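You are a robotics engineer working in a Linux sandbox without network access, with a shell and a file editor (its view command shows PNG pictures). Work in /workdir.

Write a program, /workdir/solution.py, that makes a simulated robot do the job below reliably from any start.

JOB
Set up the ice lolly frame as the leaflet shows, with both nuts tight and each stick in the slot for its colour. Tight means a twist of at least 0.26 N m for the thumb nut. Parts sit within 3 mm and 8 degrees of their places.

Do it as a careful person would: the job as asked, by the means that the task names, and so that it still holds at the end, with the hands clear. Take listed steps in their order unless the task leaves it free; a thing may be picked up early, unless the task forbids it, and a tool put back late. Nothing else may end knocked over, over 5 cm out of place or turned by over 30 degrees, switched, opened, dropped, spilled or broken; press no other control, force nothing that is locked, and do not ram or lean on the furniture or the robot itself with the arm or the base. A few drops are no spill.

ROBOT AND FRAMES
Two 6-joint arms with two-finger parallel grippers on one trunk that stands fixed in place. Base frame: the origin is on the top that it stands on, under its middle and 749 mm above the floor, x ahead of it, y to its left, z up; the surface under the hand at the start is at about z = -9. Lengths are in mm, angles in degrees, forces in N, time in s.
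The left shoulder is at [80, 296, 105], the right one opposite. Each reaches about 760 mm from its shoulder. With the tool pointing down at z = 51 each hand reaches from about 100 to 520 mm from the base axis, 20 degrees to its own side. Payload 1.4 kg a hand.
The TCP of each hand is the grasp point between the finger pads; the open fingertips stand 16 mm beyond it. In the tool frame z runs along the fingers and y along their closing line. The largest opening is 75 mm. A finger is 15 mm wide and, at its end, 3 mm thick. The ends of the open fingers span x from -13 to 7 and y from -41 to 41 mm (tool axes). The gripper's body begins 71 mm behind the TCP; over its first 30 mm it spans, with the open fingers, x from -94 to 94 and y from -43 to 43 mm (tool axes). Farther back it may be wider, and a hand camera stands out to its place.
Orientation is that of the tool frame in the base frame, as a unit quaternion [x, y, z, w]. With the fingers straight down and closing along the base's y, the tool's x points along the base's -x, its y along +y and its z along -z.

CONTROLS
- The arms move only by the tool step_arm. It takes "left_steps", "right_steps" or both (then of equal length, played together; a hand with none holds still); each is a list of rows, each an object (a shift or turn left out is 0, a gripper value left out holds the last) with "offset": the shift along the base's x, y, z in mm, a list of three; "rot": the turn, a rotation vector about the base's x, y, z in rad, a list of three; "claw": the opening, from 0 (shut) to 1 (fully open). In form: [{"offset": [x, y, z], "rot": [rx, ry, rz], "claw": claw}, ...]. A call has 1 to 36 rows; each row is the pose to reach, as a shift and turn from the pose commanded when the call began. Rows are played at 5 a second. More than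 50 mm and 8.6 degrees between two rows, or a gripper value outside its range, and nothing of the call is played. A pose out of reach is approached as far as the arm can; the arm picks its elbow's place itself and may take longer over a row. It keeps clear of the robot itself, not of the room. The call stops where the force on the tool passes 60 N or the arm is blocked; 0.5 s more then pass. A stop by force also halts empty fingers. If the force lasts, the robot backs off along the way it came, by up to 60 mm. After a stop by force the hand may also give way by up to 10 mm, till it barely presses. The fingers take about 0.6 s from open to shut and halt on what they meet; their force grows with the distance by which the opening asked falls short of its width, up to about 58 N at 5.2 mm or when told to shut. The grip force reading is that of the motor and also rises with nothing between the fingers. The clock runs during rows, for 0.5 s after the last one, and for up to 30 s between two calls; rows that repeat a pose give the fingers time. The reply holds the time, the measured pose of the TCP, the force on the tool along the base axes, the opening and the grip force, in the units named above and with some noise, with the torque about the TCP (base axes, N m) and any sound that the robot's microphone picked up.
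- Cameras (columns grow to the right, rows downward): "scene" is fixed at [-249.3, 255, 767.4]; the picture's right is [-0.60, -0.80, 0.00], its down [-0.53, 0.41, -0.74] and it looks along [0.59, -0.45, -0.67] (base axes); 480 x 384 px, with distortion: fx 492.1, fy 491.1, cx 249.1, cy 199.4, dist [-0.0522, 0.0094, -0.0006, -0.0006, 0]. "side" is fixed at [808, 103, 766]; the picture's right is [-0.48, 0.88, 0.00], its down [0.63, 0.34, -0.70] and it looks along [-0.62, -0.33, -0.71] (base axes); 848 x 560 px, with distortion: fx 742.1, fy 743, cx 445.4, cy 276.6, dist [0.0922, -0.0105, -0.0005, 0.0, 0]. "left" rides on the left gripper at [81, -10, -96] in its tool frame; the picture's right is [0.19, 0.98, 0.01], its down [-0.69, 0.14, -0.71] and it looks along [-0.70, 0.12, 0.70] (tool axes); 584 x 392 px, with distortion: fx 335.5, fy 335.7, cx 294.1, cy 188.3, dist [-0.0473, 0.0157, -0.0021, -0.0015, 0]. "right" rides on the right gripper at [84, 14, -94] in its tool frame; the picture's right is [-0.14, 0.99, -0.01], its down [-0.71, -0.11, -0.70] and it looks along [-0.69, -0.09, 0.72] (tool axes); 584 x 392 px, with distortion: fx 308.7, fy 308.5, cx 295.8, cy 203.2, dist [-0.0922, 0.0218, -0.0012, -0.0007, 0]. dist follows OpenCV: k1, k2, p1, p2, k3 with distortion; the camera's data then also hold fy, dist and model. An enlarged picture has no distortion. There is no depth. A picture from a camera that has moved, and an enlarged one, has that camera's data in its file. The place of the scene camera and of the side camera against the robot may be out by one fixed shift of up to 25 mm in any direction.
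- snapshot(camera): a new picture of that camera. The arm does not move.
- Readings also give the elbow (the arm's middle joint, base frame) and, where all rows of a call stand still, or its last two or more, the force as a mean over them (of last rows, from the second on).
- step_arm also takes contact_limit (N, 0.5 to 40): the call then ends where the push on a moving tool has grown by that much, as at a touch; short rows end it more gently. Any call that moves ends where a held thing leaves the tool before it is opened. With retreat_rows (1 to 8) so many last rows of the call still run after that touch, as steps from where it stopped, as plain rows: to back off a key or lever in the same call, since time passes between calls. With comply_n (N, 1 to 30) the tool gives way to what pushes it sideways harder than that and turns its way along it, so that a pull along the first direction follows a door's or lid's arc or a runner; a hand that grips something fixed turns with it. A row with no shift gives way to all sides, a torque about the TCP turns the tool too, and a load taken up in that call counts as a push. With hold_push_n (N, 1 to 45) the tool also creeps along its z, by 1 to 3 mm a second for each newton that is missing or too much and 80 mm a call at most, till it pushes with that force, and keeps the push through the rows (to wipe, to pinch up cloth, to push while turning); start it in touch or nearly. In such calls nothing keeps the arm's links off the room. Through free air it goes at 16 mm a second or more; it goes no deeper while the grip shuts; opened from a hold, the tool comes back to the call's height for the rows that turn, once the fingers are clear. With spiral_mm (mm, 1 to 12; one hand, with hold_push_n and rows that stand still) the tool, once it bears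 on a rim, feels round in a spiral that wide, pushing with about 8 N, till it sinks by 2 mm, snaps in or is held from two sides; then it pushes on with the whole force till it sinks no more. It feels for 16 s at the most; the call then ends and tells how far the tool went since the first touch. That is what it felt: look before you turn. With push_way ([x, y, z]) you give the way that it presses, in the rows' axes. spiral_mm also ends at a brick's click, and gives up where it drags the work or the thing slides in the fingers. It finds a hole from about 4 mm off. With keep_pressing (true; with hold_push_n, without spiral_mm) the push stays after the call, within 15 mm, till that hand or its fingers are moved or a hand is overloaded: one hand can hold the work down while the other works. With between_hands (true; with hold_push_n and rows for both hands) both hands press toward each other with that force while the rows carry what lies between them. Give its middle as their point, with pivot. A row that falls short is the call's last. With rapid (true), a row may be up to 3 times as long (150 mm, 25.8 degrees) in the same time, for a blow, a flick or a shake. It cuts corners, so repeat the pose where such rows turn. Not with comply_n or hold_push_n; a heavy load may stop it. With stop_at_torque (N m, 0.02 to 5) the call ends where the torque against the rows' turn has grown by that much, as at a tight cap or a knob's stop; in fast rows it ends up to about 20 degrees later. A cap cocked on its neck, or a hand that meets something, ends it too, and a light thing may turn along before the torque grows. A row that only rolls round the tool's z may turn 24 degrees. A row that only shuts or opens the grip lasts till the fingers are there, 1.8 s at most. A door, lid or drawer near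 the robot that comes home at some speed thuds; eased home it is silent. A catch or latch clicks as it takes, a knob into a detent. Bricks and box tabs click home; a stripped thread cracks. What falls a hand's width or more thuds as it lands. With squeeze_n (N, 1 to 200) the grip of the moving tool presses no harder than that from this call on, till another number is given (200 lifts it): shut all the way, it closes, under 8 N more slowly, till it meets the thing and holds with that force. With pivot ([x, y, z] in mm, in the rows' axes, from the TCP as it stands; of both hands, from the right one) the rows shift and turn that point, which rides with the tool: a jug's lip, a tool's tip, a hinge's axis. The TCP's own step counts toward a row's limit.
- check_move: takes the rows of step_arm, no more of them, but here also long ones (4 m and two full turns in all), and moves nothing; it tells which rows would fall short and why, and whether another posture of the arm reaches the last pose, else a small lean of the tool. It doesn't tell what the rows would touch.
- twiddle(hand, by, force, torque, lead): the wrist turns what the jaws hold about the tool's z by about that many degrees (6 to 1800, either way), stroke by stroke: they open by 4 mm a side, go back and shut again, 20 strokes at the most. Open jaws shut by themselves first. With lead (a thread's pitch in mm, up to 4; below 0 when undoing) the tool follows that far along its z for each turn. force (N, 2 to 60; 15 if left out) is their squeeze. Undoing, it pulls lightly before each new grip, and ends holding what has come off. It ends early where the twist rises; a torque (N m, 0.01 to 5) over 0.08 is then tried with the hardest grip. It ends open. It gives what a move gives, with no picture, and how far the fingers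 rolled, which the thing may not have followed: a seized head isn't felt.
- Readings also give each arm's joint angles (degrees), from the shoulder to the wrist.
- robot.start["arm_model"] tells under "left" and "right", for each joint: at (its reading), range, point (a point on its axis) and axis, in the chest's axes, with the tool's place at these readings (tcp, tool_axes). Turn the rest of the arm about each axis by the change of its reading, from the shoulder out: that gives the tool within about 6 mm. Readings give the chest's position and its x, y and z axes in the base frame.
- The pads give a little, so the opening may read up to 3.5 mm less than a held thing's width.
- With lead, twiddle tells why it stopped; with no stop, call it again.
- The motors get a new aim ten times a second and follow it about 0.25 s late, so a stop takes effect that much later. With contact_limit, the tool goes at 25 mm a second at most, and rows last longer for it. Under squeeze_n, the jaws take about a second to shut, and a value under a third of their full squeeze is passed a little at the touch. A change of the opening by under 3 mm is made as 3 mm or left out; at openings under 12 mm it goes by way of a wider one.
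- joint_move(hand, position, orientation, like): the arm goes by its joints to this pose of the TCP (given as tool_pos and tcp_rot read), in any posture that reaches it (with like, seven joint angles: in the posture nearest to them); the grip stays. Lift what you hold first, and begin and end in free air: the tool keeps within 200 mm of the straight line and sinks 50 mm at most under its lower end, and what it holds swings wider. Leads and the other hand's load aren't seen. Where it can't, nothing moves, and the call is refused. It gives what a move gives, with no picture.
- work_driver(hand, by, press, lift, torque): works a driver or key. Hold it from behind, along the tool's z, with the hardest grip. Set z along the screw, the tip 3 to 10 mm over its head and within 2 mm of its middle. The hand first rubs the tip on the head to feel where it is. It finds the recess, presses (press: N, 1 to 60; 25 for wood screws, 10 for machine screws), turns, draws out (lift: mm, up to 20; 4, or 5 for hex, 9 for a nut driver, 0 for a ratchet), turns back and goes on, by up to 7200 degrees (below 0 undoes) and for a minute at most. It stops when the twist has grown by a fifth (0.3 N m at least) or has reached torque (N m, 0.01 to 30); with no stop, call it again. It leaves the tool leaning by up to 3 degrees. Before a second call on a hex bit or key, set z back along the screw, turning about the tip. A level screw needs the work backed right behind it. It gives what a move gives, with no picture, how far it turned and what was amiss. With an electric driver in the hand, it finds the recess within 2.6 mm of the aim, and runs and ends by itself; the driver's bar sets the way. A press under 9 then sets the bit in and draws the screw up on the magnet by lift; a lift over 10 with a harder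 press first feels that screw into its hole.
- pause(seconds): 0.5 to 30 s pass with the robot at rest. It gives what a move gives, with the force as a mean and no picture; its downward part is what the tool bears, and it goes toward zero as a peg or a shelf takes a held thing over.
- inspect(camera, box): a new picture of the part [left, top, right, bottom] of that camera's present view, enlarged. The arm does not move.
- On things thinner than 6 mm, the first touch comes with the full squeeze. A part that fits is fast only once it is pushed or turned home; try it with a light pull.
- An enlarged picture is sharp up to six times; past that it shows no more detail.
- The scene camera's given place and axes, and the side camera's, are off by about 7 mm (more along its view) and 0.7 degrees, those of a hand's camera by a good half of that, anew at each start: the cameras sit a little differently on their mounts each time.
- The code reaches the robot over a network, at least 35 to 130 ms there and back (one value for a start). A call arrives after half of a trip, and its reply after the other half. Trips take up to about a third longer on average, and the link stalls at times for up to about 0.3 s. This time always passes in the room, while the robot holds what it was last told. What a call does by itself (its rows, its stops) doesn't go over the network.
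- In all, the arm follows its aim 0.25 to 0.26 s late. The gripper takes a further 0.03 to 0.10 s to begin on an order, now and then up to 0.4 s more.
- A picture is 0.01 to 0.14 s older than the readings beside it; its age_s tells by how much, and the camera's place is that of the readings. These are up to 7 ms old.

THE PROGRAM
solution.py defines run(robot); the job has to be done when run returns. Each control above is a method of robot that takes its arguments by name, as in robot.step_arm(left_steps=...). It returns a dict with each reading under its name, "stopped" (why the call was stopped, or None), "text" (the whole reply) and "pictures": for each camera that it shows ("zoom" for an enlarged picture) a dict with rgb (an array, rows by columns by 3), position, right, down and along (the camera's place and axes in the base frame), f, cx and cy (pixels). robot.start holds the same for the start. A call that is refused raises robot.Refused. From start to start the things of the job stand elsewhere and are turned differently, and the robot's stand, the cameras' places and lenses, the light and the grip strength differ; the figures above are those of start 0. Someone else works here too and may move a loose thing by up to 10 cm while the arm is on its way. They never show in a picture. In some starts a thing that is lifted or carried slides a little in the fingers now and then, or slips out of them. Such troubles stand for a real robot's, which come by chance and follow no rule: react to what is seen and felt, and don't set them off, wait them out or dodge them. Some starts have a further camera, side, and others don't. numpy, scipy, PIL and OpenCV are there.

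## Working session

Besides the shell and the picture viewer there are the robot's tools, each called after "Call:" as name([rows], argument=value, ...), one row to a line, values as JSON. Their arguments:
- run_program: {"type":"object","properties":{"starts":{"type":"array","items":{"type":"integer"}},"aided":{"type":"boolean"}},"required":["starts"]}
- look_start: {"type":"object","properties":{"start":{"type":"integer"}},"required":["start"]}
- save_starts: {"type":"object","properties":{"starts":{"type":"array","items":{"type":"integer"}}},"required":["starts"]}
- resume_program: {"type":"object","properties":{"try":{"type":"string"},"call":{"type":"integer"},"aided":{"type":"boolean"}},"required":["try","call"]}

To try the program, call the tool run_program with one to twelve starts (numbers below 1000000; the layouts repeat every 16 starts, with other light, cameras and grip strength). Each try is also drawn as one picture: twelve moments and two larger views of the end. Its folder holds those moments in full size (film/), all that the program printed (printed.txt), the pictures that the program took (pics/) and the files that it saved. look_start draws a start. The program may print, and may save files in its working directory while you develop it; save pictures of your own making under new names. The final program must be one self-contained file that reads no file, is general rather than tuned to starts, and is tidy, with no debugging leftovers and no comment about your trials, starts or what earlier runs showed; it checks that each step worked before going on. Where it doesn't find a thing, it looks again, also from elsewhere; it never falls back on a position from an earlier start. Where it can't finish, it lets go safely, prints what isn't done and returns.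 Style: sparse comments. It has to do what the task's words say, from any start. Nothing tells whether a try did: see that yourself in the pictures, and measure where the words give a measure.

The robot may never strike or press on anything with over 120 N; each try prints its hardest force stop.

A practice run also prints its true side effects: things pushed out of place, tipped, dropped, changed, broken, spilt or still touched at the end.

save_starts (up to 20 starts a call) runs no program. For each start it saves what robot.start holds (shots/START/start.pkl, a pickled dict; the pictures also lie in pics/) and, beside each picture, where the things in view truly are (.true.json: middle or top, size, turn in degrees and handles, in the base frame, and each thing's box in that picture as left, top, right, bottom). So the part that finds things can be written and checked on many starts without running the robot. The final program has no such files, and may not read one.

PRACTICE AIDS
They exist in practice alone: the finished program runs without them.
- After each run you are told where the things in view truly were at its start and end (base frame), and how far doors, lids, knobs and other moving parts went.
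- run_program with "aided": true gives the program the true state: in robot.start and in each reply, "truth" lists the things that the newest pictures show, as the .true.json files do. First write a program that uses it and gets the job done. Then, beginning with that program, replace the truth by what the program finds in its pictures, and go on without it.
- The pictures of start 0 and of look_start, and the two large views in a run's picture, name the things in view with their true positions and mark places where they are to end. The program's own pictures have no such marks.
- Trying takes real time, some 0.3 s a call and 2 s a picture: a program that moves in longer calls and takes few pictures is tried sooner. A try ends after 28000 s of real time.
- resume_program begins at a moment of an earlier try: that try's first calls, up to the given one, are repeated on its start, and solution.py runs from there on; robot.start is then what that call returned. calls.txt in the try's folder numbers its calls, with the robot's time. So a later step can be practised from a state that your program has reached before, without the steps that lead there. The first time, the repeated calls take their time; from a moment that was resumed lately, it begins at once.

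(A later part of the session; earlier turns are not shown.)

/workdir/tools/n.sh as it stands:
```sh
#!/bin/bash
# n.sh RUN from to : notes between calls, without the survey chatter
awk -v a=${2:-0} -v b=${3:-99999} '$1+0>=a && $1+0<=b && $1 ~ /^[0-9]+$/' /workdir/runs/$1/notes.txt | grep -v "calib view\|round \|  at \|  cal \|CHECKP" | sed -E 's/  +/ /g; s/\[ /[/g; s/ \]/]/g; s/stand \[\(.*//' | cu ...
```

View /tmp/a.png

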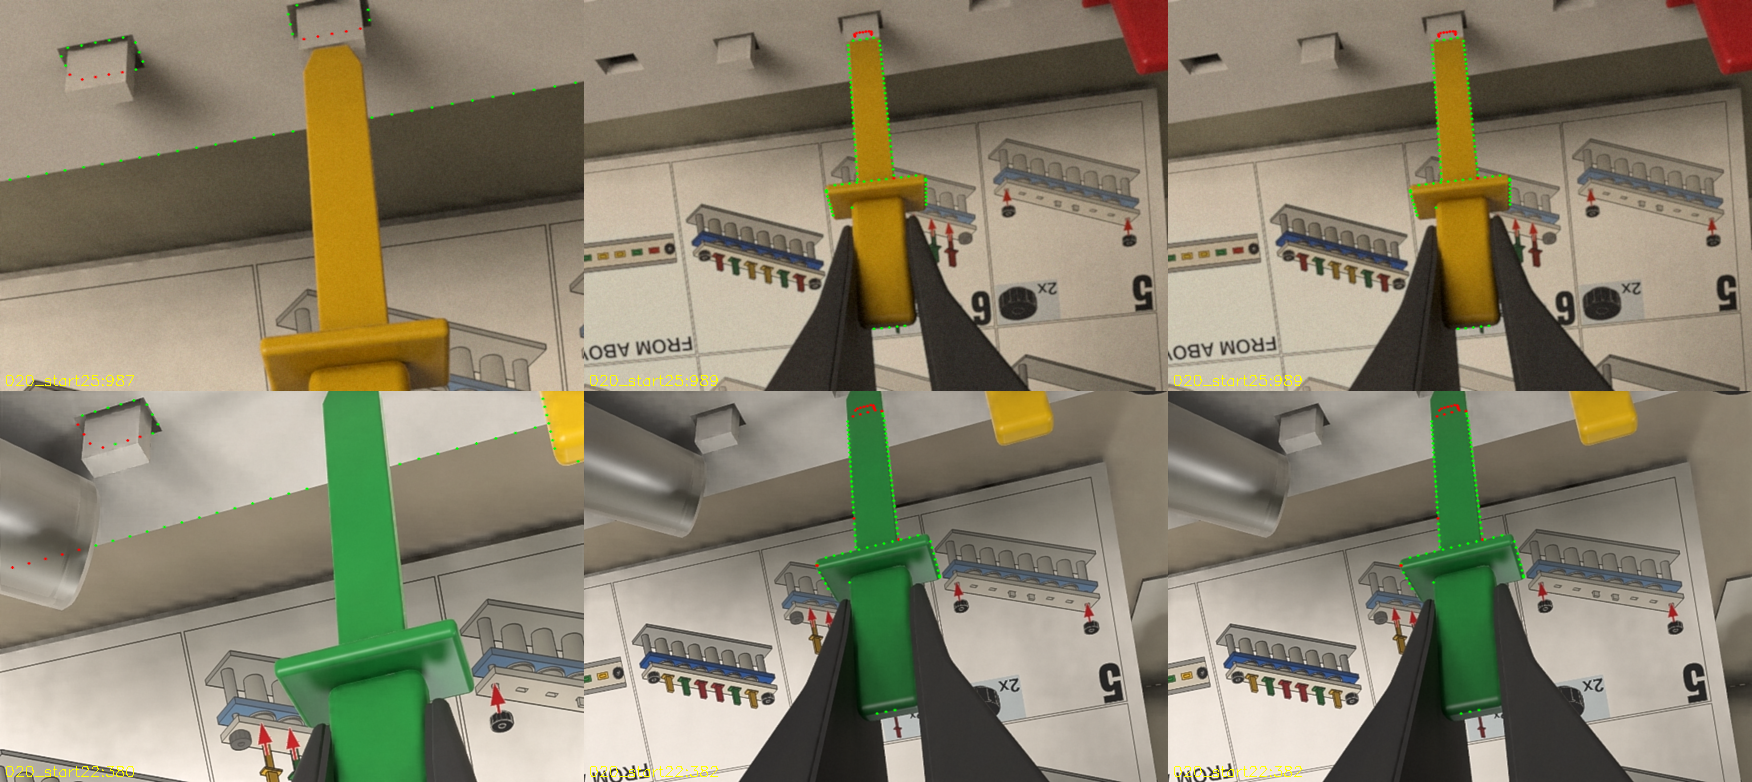

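```bash
cd /workdir; export OMP_NUM_THREADS=1; tools/n.sh 020_start25 304 379 120 | grep -v "sight\|stopped\|attempt" | cut -d']' -f1-2 | sed -E 's/hold cover [0-9.]+ \[[^]]*\]/h/' | awk '/entered/{sub(/\] \[.*/,"]")}1' | head -42; for s in 22 26 27 29 30; do echo -n "== $s: "; awk '/STEP Step\(kind=.(rack|cover)/{p=1} /STEP Step\(kind=.(mould|nut)/{p=0} p' runs/020_start$s/notes.txt | grep -E "entered|stand 0| down" | sed -E 's/  +/ /g; s/\[ /[/g; s/ \]/]/g; s/^[0-9]+ //' | cut -d']' -f1 | tr '\n' ';'; echo; done; grep -B1 "Lost the stand" runs/020*/notes.txt | grep "stand 0" | cut -c1-90
```

```text
304 seated 0.89 [-0.07 1.76 0.71 0.05 0.09 0.]
304 TRUE lolly mould [322.0, -82.0, 44.0] 179.00 tilt 0 [7.0, 80.0
304 STEP Step(kind='cover', colour=None, x=0, z=91, entry=114.4) [0.0, 0.57]
308 stand 0.63 [-0.71 -0.9 0.17 -0. 0. -0.51] [0.23 0.05 0.24 0.02 0.02 0.02
308 pick cover right [419.9 -158.7 0.01 0. -0. -82.04] tilt 0.00
316 settle 2 [-0.64 -0.1 0.08 -0.54 -0.09 0.14]
317 shut 44.80 [0.07 -0.99 0.47 0.09 -0.23 0.05] [-1.12 -0.49 0.24 -0.04 -0.01 0.03
319 h [-0.64 -0.12 0.4 -0.04 0.03 0.06
321 h [-0.56 0.12 0.35 0.06 -0.02 0.08
323 h [-0.66 0.42 0.24 0.14 -0.03 -0.01
328 settle 4 [-0.64 -0.5 -0.4 -0.18 -0.44 1.8]
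330 h [-0.57 0.11 0.14 -0.05 -1.46 0.04
330 entered [-136.71 1.13 -0.21 134.36 -0.08 -9.96]
332 h [-0.37 0.23 0.04 0.15 -2.9 0.12
332 entered [-137.11 0.77 0.03 133.97 -0.14 -9.65]
334 h [-0.47 -0.01 0.13 0.09 -4.04 0.06
334 entered [-137.05 1.27 0.09 134.07 -0.34 -8.33]
336 h [-0.72 0.15 0.25 0.13 -4.42 0.11
336 entered [-136.39 1.18 -0.19 134.75 -0.41 -8.05]
338 h [-0.06 0.08 -0.11 0.18 -5.11 0.06
338 entered [-137.34 1.09 -0.49 133.81 -0.5 -7.96]
340 h [-0.75 0.23 0.08 0.16 -5.62 0.
340 entered [-136.34 1.21 -0.15 134.8 -0.66 -7.79]
342 h [-0.39 0.36 0.13 0.08 -6.47 0.1
342 entered [-136.8 0.66 0.24 134.31 -0.66 -8.34]
344 h [-0.53 0.3 -0.22 0.37 -7.91 -0.03
344 entered [-136.9 1.19 -0.03 134.21 -0.2 -8.78]
346 h [-0.86 0.05 0.04 0.36 -8.26 -0.01
346 entered [-136.5 1.52 -0.04 134.66 -0.4 -7.06]
346 TROUBLE Trouble the cover does not go in
360 measured 0.55 [-0.52 0.85 -0. -0. 0. 0.15] [0.03 0.03 0.01 0.01 0.01 0.01
362 h [-0.24 0.46 -0.76 -0.34 -8.21 0.09
364 h [-0.15 0.55 -0.41 -0.41 -8.27 0.05
370 settle 4 [0.07 -0.33 0.28 -1.07 -0.5 0.55]
372 h [-0.51 0.82 0.16 -0.04 -8.03 0.
372 entered [-135.04 0.92 -7.77 136.21 -0.74 -8.01]
373 down [0.81 -0.09 6.91 0.17 -0.23 0.05] [-4.7 -0.5 -3. 0.03 0. 0.03
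374 h [-0.47 0.74 0.59 -0.23 -7.41 0.03
376 down [0.49 -0.01 2.31 0.29 0.13 -0.17] [5.5 1.3 2.6 0.16 0.05 -0.05
379 seated 0.86 [-0.72 0.91 1.65 0.01 0.47 0.01]
379 TRUE slotted cover [335.0, -180.0, 85.0] 98.00 tilt 0 [80.0, 90.0
379 STEP Step(kind='nut', colour=None, x=-143, z=107.6, entry=114.4) [0.0, 0.76, 0.0, 0.73]
== 22: stand 0.82 [0.15 0.08 -0.37 -0.01 0. -0.05;entered [-146.18 -0.07 -5.3 144.69 -0.52 -5.3;down [0.2 -0.58 35.54 -0.07 -0.1 -0.06;down [0.26 0.7 -0.4 -0.03 0.02 -0.;stand 0.75 [0.17 0.13 0.02 -0. 0. -0.12;entered [-145.34 0.84 -5.05 145.54 0.94 -5.83;down [1.2 0.13 8.35 0.07 -0.04 -0.12;down [-0.44 0.65 0.38 -0.29 0.31 0.04;
== 26: stand 0.72 [0.31 -0.37 -1.18 -0.03 0. 0.01;stand 0.76 [0.31 -0.05 -0.54 -0.02 0.01 0.19;entered [-148.35 -0.14 -7.3 147.75 -0. -6.76;down [-0.19 0.31 -0.61 0.01 -0. 0.03;stand 0.55 [-2.77 1.23 -0.21 -0. 0. 0.14;entered [-147.66 -0.54 0.3 148.44 -1.75 -0.49;entered [-147.76 -0.55 -8.35 148.34 -0.89 -7.7;down [-0.27 0.08 -0.41 -0.06 -0.01 -0.03;
== 27: stand 0.74 [-0.16 0.05 -0.19 -0.01 0. 0.03;entered [-133.16 -1.12 -6.03 133.25 -0.92 -6.95;down [0.5 -0.67 -0.22 0.21 0.17 0.08;stand 0.72 [-1.3 1. 0.12 -0.01 0.01 -0.22;entered [-133.91 -0.55 -4.48 132.5 -0.93 -6.21;down [-0.62 -0.66 1.62 0.43 0.31 0.01;down [-0.21 -0.12 1.25 0.37 0.06 -0.08;
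== 29: stand 0.68 [-0.84 -0.71 -0. -0.01 0. 0.04;entered [-150.55 -0.23 -6.23 151.2 -0.07 -7.21;down [0.44 -0.35 36.57 -0.01 0.14 0.04;down [0.83 1.47 2.28 -0.03 -0.46 -0.;stand 0.66 [-0.91 -0.25 0.04 -0. 0. -0.;entered [-152.9 0.07 -0.18 148.85 0.42 0.25;entered [-151. 0.55 -6.66 150.75 0.89 -5.99;down [-0.06 0.03 0.53 -0.3 0.05 -0.;
== 30: stand 0.79 [-0.28 0.39 0.19 -0. 0.01 -0.1;entered [-146.02 -0.09 -6.39 146.85 0.13 -5.56;down [0.62 0.33 0.57 0.08 -0.14 0.11;stand 0.62 [2. 1.06 0.16 -0. -0. 0.15;entered [-146.44 -0.8 -5.85 146.43 -0.9 -4.64;down [-0.27 -0.37 0.07 -0.12 -0.04 -0.08;
runs/020_start22/notes.txt-432    stand 0.50 [ 0.49 -0.16 -0.28 -0.    0.01  0.01] [0.07 0
runs/020_start22/notes.txt-448    stand 0.50 [ 0.03 -0.22 -0.16  0.   -0.01 -0.01] [0.07 0
runs/020_start29/notes.txt-713    stand 0 [-0.  0.  0.  0.  0.  0.] [0.05 0.03 0.01 0.01 0
runs/020_start29/notes.txt-729    stand 0 [ 0.   -0.55  0.03  0.    0.    0.  ] [2.   0.5 
```

```bash
cd /workdir && ls && wc -l src/*
```

```text
build.py
exp
pics
runs
shots
solution.py
src
start0
tools
  266 src/a_geom.py
  187 src/b_arm.py
  369 src/c_vision.py
  125 src/d_motion.py
  276 src/e_survey.py
  363 src/f_hand.py
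  196 src/g_job.py
 1782 total
```

```bash
cd /workdir && cat src/a_geom.py src/b_arm.py
```

```text
"""Sets up the ice lolly frame: rack, moulds, cover, thumb nuts, then the sticks as the leaflet shows.

Lengths are in mm and angles in degrees. Poses are 4 x 4 matrices in a frame that has the base's x and y
and the table top at z = 0. Each arm is calibrated against the parts with its own hand camera.
"""
from collections import Counter, namedtuple
from functools import cached_property
from itertools import product
from operator import itemgetter

import cv2
import numpy as np
from numpy.linalg import inv, norm
from scipy.ndimage import gaussian_filter1d, maximum_filter
from scipy.spatial import ConvexHull
from scipy.spatial.transform import Rotation

# Nominal sizes of the kit; its common scale is measured.
POST_X, POST_TOP, RACK_Z, MOULD_Z, COVER_Z, COVER_TOP, STICK_Z = 143, 114.4, 64, 14, 91, 101, 39
NUT_Z, PITCH = 107.6, 1.25
PLACES = 42 * (np.arange(6) - 2.5)
HUES = {"red": 2, "yellow": 46, "green": 138, "blue": 222}
COLOURS = ("red", "yellow", "green")
PLATES = ("rack", "cover")
SEEN = 0.62
first = itemgetter(0)


class Trouble(Exception):
    """A step did not work."""


class Hopeless(Trouble):
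    """A step did not work, and trying it again will not help."""


class Lost(Trouble):
    def __init__(self, thing):
        super().__init__(f"the {thing} is not where it should be")
        self.thing = thing


# ---------------------------------------------------------------- geometry

def frame(shift=(0, 0, 0), turn=(0, 0, 0)):
    shift, turn = np.broadcast_arrays(np.array(shift, float), np.radians(turn))
    pose = np.tile(np.eye(4), shift.shape[:-1] + (1, 1))
    pose[..., :3, :3] = Rotation.from_rotvec(turn.reshape(-1, 3).copy()).as_matrix().reshape(shift.shape + (3,))
    pose[..., :3, 3] = shift
    return pose


def twist(x):
    return frame(x[..., :3], x[..., 3:])


def untwist(pose):
    turn = Rotation.from_matrix(pose[..., :3, :3].reshape(-1, 3, 3)).as_rotvec(degrees=True)
    return np.concatenate([pose[..., :3, 3], turn.reshape(pose.shape[:-2] + (3,))], -1)


def spin(angle):
    return frame(turn=np.multiply.outer(angle, (0, 0, 1)))


def up(height):
    return frame(np.multiply.outer(height, (0, 0, 1)))


def carry(pose, points):
    return np.asarray(points) @ pose[..., :3, :3].swapaxes(-1, -2) + pose[..., None, :3, 3]


def heading(vector):
    return np.degrees(np.arctan2(vector[..., 1], vector[..., 0]))


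def lean(pose):
    return np.degrees(np.arccos(np.clip(pose[2, 2], -1, 1)))


def between(a, b, step, turn=6):
    """Poses along the straight way from a to b, without a."""
    shift, rot = b[:3, 3] - a[:3, 3], untwist(inv(a) @ b)[3:]
    n = int(max(norm(shift) / step, norm(rot) / turn)) + 1
    part = np.arange(1, n + 1)[:, None] / n
    return frame(part * shift) @ a @ frame(turn=part * rot)


# Edge samples are rows of: point, tangent, how far the visible edge may lie from it.

def line(a, b, slack, step=4.0):
    a, b = np.array(a, float), np.array(b, float)
    n = max(3, int(norm(b - a) / step))
    part = (np.arange(n)[:, None] + 0.7) / (n + 0.4)
    return np.c_[a + part * (b - a), np.tile([*(b - a) / norm(b - a), slack], (n, 1))]


def ring(x, z, radius, slack=0.05):
    a = np.linspace(0, 2 * np.pi, int(16 + radius), endpoint=False)
    return np.c_[x + radius * np.cos(a), radius * np.sin(a), z + 0 * a, -np.sin(a), np.cos(a), 0 * a, slack + 0 * a]


def oblong(x, z, a, b, slack=0.05, step=2.5):
    corners = [(x - a, -b, z), (x + a, -b, z), (x + a, b, z), (x - a, b, z)]
    return np.vstack([line(corners[i - 1], corners[i], slack, step) for i in range(4)])


class Solid:
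    """A convex body."""

    def __init__(self, corners, edges=()):
        self.corners = np.array(corners, float)
        self.planes = np.unique(ConvexHull(self.corners).equations.round(5), axis=0)
        self.fixed = np.vstack([np.zeros((0, 7)), *edges])

    def edges(self, eye):
        return self.fixed

    def distance(self, points):
        return (points @ self.planes[:, :3].T + self.planes[:, 3]).max(-1)

    def hides(self, eye, points, grow):
        outside = self.planes[:, :3] @ eye + self.planes[:, 3] - grow
        rate = (points - eye) @ self.planes[:, :3].T + 1e-9
        cross = -outside / rate
        return np.where(rate < 0, cross, 0).max(-1) < np.where(rate > 0, cross, 1).min(-1)


def block(a, b, z0, z1, slack=None, step=4.0, x=0):
    corners = list(product((x - a, x + a), (-b, b), (z0, z1)))
    if slack is None:
        return Solid(corners)
    edges = [oblong(x, z1, a, b, slack, step), oblong(x, z0, a, b, slack + 0.5, 2.5 * step)]
    if z1 - z0 > 15:
        edges += [line(low, high, slack, step) for low, high in zip(corners[::2], corners[1::2])]
    return Solid(corners, edges)


class Round(Solid):
    def __init__(self, z0, z1, r0, r1=None, x=0, rims=(0.3, 0.05), slack=0.05):
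        self.x, self.slack, self.ends = x, slack, ((z0, r0), (z1, r1 or r0))
        angles = np.linspace(0, 2 * np.pi, 16, endpoint=False)
        super().__init__([(x + r * np.cos(a), r * np.sin(a), z) for z, r in self.ends for a in angles],
                         [ring(x, z, r, rim) for (z, r), rim in zip(self.ends, rims) if rim])

    def edges(self, eye):
        (z0, r0), (z1, r1) = self.ends
        away = eye[:2] - (self.x, 0)
        cosine = (r0 + (r1 - r0) * (eye[2] - z0) / (z1 - z0)) / norm(away)
        if z1 - z0 < 6 or abs(cosine) > 0.95:
            return self.fixed
        sides = np.arctan2(away[1], away[0]) + np.arccos(cosine) * np.array([-1, 1])
        return np.vstack([self.fixed] + [line(*[(self.x + r * np.cos(a), r * np.sin(a), z) for z, r in self.ends],
                                              self.slack, 2.5) for a in sides])


class Rounded(Solid):
    """A block with rounded edges, of which only the skyline shows."""

    def __init__(self, a, b, z0, z1, radius):
        core = np.array(list(product((radius - a, a - radius), (radius - b, b - radius), (z0 + radius, z1 - radius))))
        ways = np.array([way for way in product((-1, 0, 1), repeat=3) if any(way)])
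        bulges = radius * ways / norm(ways, axis=1, keepdims=True)
        outward = np.sign(core - core.mean(0))
        super().__init__([c + bulge for c, out in zip(core, outward) for bulge in bulges if (bulge * out >= 0).all()])
        lines = [(line(core[i], core[i | bit], 0.05, 2), outward[i] + outward[i | bit])
                 for i in range(8) for bit in (1, 2, 4) if not i & bit]
        self.radius, self.spines = radius, np.vstack([samples for samples, _ in lines])
        self.outward = np.vstack([np.tile(out, (len(samples), 1)) for samples, out in lines])

    def edges(self, eye):
        normals = np.cross(self.spines[:, 3:6], self.spines[:, :3] - eye)
        normals *= np.sign((normals * self.outward).sum(1, keepdims=True)) / norm(normals, axis=1, keepdims=True)
        edges = np.c_[self.spines[:, :3] + self.radius * normals, self.spines[:, 3:]]
        return edges[(normals * self.outward >= 0).all(1)]


PAGE = frame(turn=(60, 0, 0))
PLAN_VIEW = PAGE @ frame((151.2, 69.2, 0))
PLAN_SCALE = 0.289


def page_lines():
    ends = [((u, 12.5, 0), (u, 275, 0)) for u in (-201, -100.6, 0, 100.6, 201)]
    ends += [((-201, w, 0), (201, w, 0)) for w in (12.5, 143.7, 275, 306.5)]
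    ends += [((u, 5, 0), (u, 306, 0)) for u in (-210, 210)]
    plan = [line(*carry(PLAN_VIEW, [(-45, w, 0), (45, w, 0)]), 0.8) for w in (-10, 10)]
    return plan + [line(*carry(PAGE, pair), 0.8, 8) for pair in ends]


POST_HOLES = [ring(x, 10, 4.65) for x in (-POST_X, POST_X)]
SHAPES = {
    "stand": ([block(156, 34, 0, 8, 0.5, 5)] + [solid for x in (-POST_X, POST_X) for solid in (
        Round(8, 64, 8, x=x), Round(64, 100, 3.9, x=x, rims=()), Round(100, 113.4, 4, x=x, rims=(0.2, 0.3), slack=0.1))], []),
    "rack": ([block(155.9, 23.9, 0, 10, 0.2)], POST_HOLES + [ring(x, 10, 16.25, 0.1) for x in PLACES]),
    "cover": ([block(156, 24, 0, 10, 0.05)], POST_HOLES + [oblong(x, 10, 7, 3.5) for x in PLACES]),
    "mould": ([Round(0, 60, 12.55, 15.5, rims=(), slack=0.15), Round(60, 63, 19.26, rims=(0.3, 0.2)), Round(63, 77, 16.5)],
              [ring(0, 77, 13.3)]),
    "nut": ([Round(4, 15.85, 13.5, rims=(0.6, 0.05), slack=0.4)], [ring(0, 15.85, 4.3)]),
    "stick": ([Rounded(5, 1.5, 4, 63, 0.2), Rounded(13, 7, 62, 65, 1), Rounded(7, 3, 63, 100, 1.9), block(2.7, 0.8, 0, 4)],
              [oblong(0, 0, 2.7, 0.8, 0.15, 1)]),
    "holder": ([block(104, 16, 0, 36), block(104, 24, 0, 6)], []),
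    "leaflet": ([Solid([(x, y, z) for x in (-210, 210) for y, z in ((0, 0), (153.3, 265.5), (190, 0))])], page_lines()),
}

ANY_WAY, TWO_WAYS = np.arange(0, 360, 10), np.array([0, 180])
# The ways a part can lie on a level surface, each with the turns in which it looks different.
RESTS = {
    "stand": [(frame(), np.arange(0, 180, 4))],
    "rack": [(frame(), np.arange(0, 180, 4))],
    "cover": [(frame(), np.arange(0, 180, 4))],
    "mould": [(frame(), [0]), (frame((-42, 0, 12.5), (0, 83.6, 0)), ANY_WAY)],
    "nut": [(frame(), [0]), (frame((-10, 0, 13.5), (0, 90, 0)), ANY_WAY[::2])],
    "stick": [(frame((-60, 0, 1.5), (0, 85.2, 0)) @ spin(90), ANY_WAY), (frame((-60, 0, 5), (0, 83, 0)), ANY_WAY)],
}


class Thing:
    """A part; its seat is its pose on its base, which is a hand, the stand, or None for the table."""

    def __init__(self, kind, pose, colour=None):
        self.kind, self.colour, self.base, self.seat = kind, colour, None, pose
        self.solids, self.marks = SHAPES[kind]

    @property
    def pose(self):
        return self.base.pose @ self.seat if self.base else self.seat

    @pose.setter
    def pose(self, pose):
        self.seat = inv(self.base.pose) @ pose if self.base else pose

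    def rest_on(self, base):
        self.base, self.pose = base, self.pose

    def __str__(self):
        return f"{self.colour} {self.kind}" if self.colour else self.kind


# Cross-sections of a finger: tool z, its far edge in tool x, its thickness.
FINGER = ((16, -6, 3), (-5, -24, 7), (-25, -41, 12), (-40, -54, 18), (-56, -97, 26), (-65, -97, 26))


def finger_corners(width, side, sections):
    return [(x, side * (width / 2 + y), z) for z, far, thick in sections for x in (far, 7) for y in (0, thick)]


def hand_solids(width):
    fingers = [Solid(finger_corners(width, side, part)) for side in (-1, 1) for part in (FINGER[:4], FINGER[3:])]
    return fingers + [block(53, max(45, width / 2 + 28), -95, -62, x=-45)]


def hand_balls(width, camera):
    """The hand's surface as rows of centre and radius, in the tool frame."""
    heights, fars, thicks = np.array(FINGER[::-1]).T
    balls = []
    for z in (16, 12, 8, 3, -3, -10, -18, -27, -36, -46, -56):
        far, thick = np.interp(z, heights, fars), np.interp(z, heights, thicks)
        xs = np.linspace(far, 7, int((7 - far) / (6 if z > 0 else 11)) + 1)
        for side in (-1, 1):
            balls += [(x, side * (width / 2 + thick), z, 0) for x in xs] + [(x, side * width / 2, z, 0) for x in (far, 7)]
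    balls += [(x, y, -77, 15) for x in np.linspace(-85, -5, 5) for y in (-34, -11, 11, 34)]
    balls += [(-44, 0, z, 42) for z in (-120, -170)]
    balls += [(*camera + (9, 0, -9), 21), (camera[0] / 2, camera[1] / 2, camera[2] - 14, 14)]
    return np.array(balls)


# ---------------------------------------------------------------- arms

JOINTS = [0, 1, 3, 4, 5, 6]
TOUCH = 11
# Spread of the arm's errors: joint zeros, sag, play by direction, play by load, camera, base, five links.
SPREAD = np.array([[1, 1, 1, 3, 3, 3], [0.01, 0.15, 0.15, 0.7, 0.7, 0.7], [0.04] * 6, [0.001, 0.03, 0.001, 0.1, 0.1, 0.1],
                   [3, 3, 3, 0.3, 0.3, 0.3], [7, 4, 9, 0.5, 1, 0.3]] + [[0.4, 0.4, 0.4, 0.08, 0.08, 0.08]] * 5).ravel()


class Arm:
    def __init__(self, robot, side):
        self.robot, self.side = robot, side
        start = robot.start
        model, chest = start["arm_model"][side], np.array(start["chest position"])
        self.zero, self.limits = np.array(model["at"])[JOINTS], np.array(model["range"])[JOINTS].T
        self.points = np.array(model["point"])[JOINTS] + chest
        axes = np.array(model["axis"])[JOINTS]
        self.axes = axes / norm(axes, axis=1, keepdims=True)
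        self.tool_zero = axes_frame(model["tcp"] + chest, model["tool_axes"])
        self.errors = np.zeros(SPREAD.size)
        self.calibrated = False
        self.q, self.play = self.zero.copy(), np.zeros(6)
        self.held = self.gripped = None
        self.read(start)
        self.aim = self.q.copy()
        self.lens = robot.snapshot(camera=side)["pictures"][side]
        self.mount = inv(self.chain(self.q)[0]) @ picture_pose(self.lens)

    def chain(self, q, links=None):
        """Tool pose, joint axes and joint points for one posture or many."""
        turns = frame(turn=(q - self.zero)[..., None] * self.axes)
        if links is not None:
            turns = twist(links) @ turns
        turns[..., :3, 3] += self.points - (turns[..., :3, :3] @ self.points[..., None])[..., 0]
        for i in range(1, 6):
            turns[..., i, :, :] = turns[..., i - 1, :, :] @ turns[..., i, :, :]
        axes, points = ((turns[..., :3, :3] @ v[..., None])[..., 0] for v in (self.axes, self.points))
        return turns[..., 5, :, :] @ self.tool_zero, axes, points + turns[..., :3, 3]

    def loads(self, q):
        """Rough gravity torque at each joint, in N m."""
        tool, axes, points = self.chain(q)
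        centres = (points + np.roll(points, -1, -2)) / 2
        centres[..., 5, :] = carry(tool, [(-30, 0, -95)])[..., 0, :]
        weights = np.triu(np.tile([0, 15, 10, 4.5, 4, 8], (6, 1))) / 1000
        moments = weights @ centres - weights.sum(1)[:, None] * points
        return (np.cross(moments, (0, 0, -1)) * axes).sum(-1)

    def true_chain(self, q, play=0, errors=None):
        e = (self.errors if errors is None else errors).reshape(-1, 6)
        load = self.loads(q)
        return self.chain(q + e[0] + e[1] * load + e[2] * play + e[3] * np.tanh(load / 0.05), e[5:])

    def eye(self, errors=None):
        return self.mount @ twist((self.errors if errors is None else errors)[24:30])

    @property
    def pose(self):
        return self.true_chain(self.q, self.play)[0]

    def solve(self, poses, q=None, chain=None, rounds=14):
        """Joint angles for tool poses, and how far they stay within their limits."""
        chain = chain or self.true_chain
        if q is None:
            q = np.zeros(poses.shape[:-2] + (6,)) + (0, 15, 70, 65, 90, 0)
            q[..., 0] = heading(carry(poses, [(-44, 0, -165)])[..., 0, :] - self.points[0]) * np.sign(self.axes[0, 2])
            tool, axes, _ = chain(q)
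            sense = np.sign((axes[..., 5, :] * tool[..., :3, 2]).sum(-1))
            q[..., 5] = sense * heading((inv(tool) @ poses)[..., :3, 0])
        for _ in range(rounds):
            tool, axes, points = chain(q)
            miss = np.concatenate([(poses - tool)[..., :3, 3] / 5, untwist(poses @ inv(tool))[..., 3:]], -1)
            slope = np.concatenate([np.radians(np.cross(axes, tool[..., None, :3, 3] - points)) / 5, axes], -1)
            step = np.linalg.solve(slope @ slope.swapaxes(-1, -2) + 1e-4 * np.eye(6), slope @ miss[..., None])[..., 0]
            q = q + step / np.maximum(1, abs(step).max(-1, keepdims=True) / 25)
            if abs(miss).max() < 0.01:
                break
        q[..., 5] = (q[..., 5] + 180) % 360 - 180
        room = np.minimum(q - self.limits[0], self.limits[1] - q).min(-1)
        return q, np.where(norm(miss, axis=-1) < 0.1, room, -99)

    def read(self, reply):
        self.reply = reply  #D
        angles = np.array(reply[f"{self.side}_joint angles"])[JOINTS]
        turn = Rotation.from_quat(reply[f"{self.side}_tcp_rot"]).as_rotvec(degrees=True)
        pose = frame(reply[f"{self.side}_tool_pos"], turn)
        pose = pose @ frame(turn=untwist(inv(pose) @ self.chain(angles)[0])[3:] / 2)
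        self.reach(self.solve(pose, angles, self.chain)[0])
        self.width = reply[f"{self.side}_gripper_width"]
        self.squeezing = reply[f"{self.side}_grasp_force"] > 5 or self.width < 3
        self.force, self.torque = reply[f"{self.side}_ft_force"][2], reply[f"{self.side}_ft_torque"][2]

    def reach(self, q):
        self.play = np.clip(self.play + (q - self.q) / 0.15, -1, 1)
        self.q = q

    def run(self, path, width=None, **options):
        """Plays joint postures as rows; tells whether a limit on force or torque ended them early."""
        path = np.atleast_2d(path)
        widths = np.broadcast_to(width, len(path))
        for done in range(0, len(path), 36):
            part, origin = path[done:done + 36], self.chain(self.aim)[0]
            rows = []
            for pose, opening in zip(self.chain(part)[0], widths[done:]):
                row = {"offset": (pose - origin)[:3, 3].tolist(), "rot": np.radians(untwist(pose @ inv(origin))[3:]).tolist()}
                rows.append(row if opening is None else dict(row, claw=float(np.clip(opening / 75, 0, 1))))
            reply = self.robot.step_arm(**{f"{self.side}_steps": rows}, **options)
            if not reply["stopped"]:
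                for q in part[:-1]:
                    self.reach(np.where(abs(q - part[-1]) > 0.5, q, self.q))
            self.read(reply)
            self.aim = self.q.copy() if reply["stopped"] else part[-1]
            note("stopped", self.side, reply["stopped"]) if reply["stopped"] else 0  #D
            if self.held and (self.width < 0.5 * GRIPS[self.held.kind].width or "left the tool" in str(reply["stopped"])):
                raise Lost(self.release(None))
            if reply["stopped"]:
                if options.keys() & {"contact_limit", "stop_at_torque"}:
                    return True
                raise Trouble(f"the {self.side} arm was {reply['stopped']}")
        return False

    def release(self, base):
        thing, self.held = self.held, None
        thing.rest_on(base)
        return thing

    def sweep(self, a, b, step=32, turn=7.5):
        """Postures from a to b, without a, close enough to be rows."""
        tools = self.chain(np.linspace(a, b, 9))[0]
        moves = untwist(inv(tools[:-1]) @ tools[1:])
        n = int(8 * max(norm(moves[:, :3], axis=1).max() / step, norm(moves[:, 3:], axis=1).max() / turn)) + 1
        return np.linspace(a, b, n + 1)[1:]

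    def follow(self, poses, width=None, **options):
        path, room = self.solve(poses, np.tile(self.aim, (len(poses), 1)))
        if room.min() < -2:
            raise Trouble(f"the {self.side} arm does not reach")
        return self.run(np.clip(path, *self.limits), width, **options)

    def glide(self, pose, step=8, width=None, **options):
        return self.follow(between(self.true_chain(self.aim)[0], pose, step), width, **options)

    def approach(self, pose):
        """Glides to a pose with care. A stop that does not recur on the spot was only the joints' friction."""
        last = up(-1000)
        while self.glide(pose, 5, contact_limit=TOUCH):
            if norm((self.pose - last)[:3, 3]) < 2:
                raise Trouble(f"the {self.side} hand met something")
            last = self.pose

    def settle(self, pose, points, within, tries=8):
        """Comes down to a pose afresh until the given points of the tool lie, in plan, where it puts them."""
        lag = np.zeros(6)
        for attempt in range(tries):
            miss = (carry(pose, points) - carry(self.pose, points)) * (1, 1, 0.4)
            if norm(miss, axis=1).max() < within * (1 + attempt / tries):
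                break
            lag += np.clip(untwist(inv(self.pose) @ self.true_chain(self.aim)[0]), -3, 3)
            self.follow(up(np.array([1.5, 0])) @ pose @ twist(lag / (attempt + 3)))
        note("   settle", attempt, (carry(pose, points) - carry(self.pose, points)).ravel())  #D

    def jaws(self, width, force=200):
        self.run([self.aim] * 3, width, squeeze_n=force)

    def look(self, points=None, zoom=5.5):
        """An undistorted picture of the whole view, or one enlarged around the points."""
        size = np.array(self.lens["rgb"].shape[1::-1])
        middle, half = size / 2, size / 2
        if points is not None:
            local = carry(inv(self.pose @ self.eye()), points)
            flat = np.clip(local[:, :2] / np.maximum(local[:, 2:], 10), -1.2, 1.2)
            flat *= 1 + self.lens.get("dist", [0])[0] * (flat ** 2).sum(1, keepdims=True)
            pixels = np.clip(flat * self.lens["f"] + (self.lens["cx"], self.lens["cy"]), 0, size)
            half = half * np.clip(((np.ptp(pixels, axis=0) + 24) / size).max(), 1 / zoom, 1)
            middle = np.clip((pixels.min(0) + pixels.max(0)) / 2, half, size - half)
        box = np.round([*middle - half, *middle + half]).astype(int).tolist()
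        return View(self.robot.inspect(camera=self.side, box=box)["pictures"]["zoom"], self)


def axes_frame(position, axes):
    return frame(position, Rotation.from_matrix(np.array(axes).T).as_rotvec(degrees=True))


def picture_pose(picture):
    return axes_frame(picture["position"], [picture[axis] for axis in ("right", "down", "along")])
```

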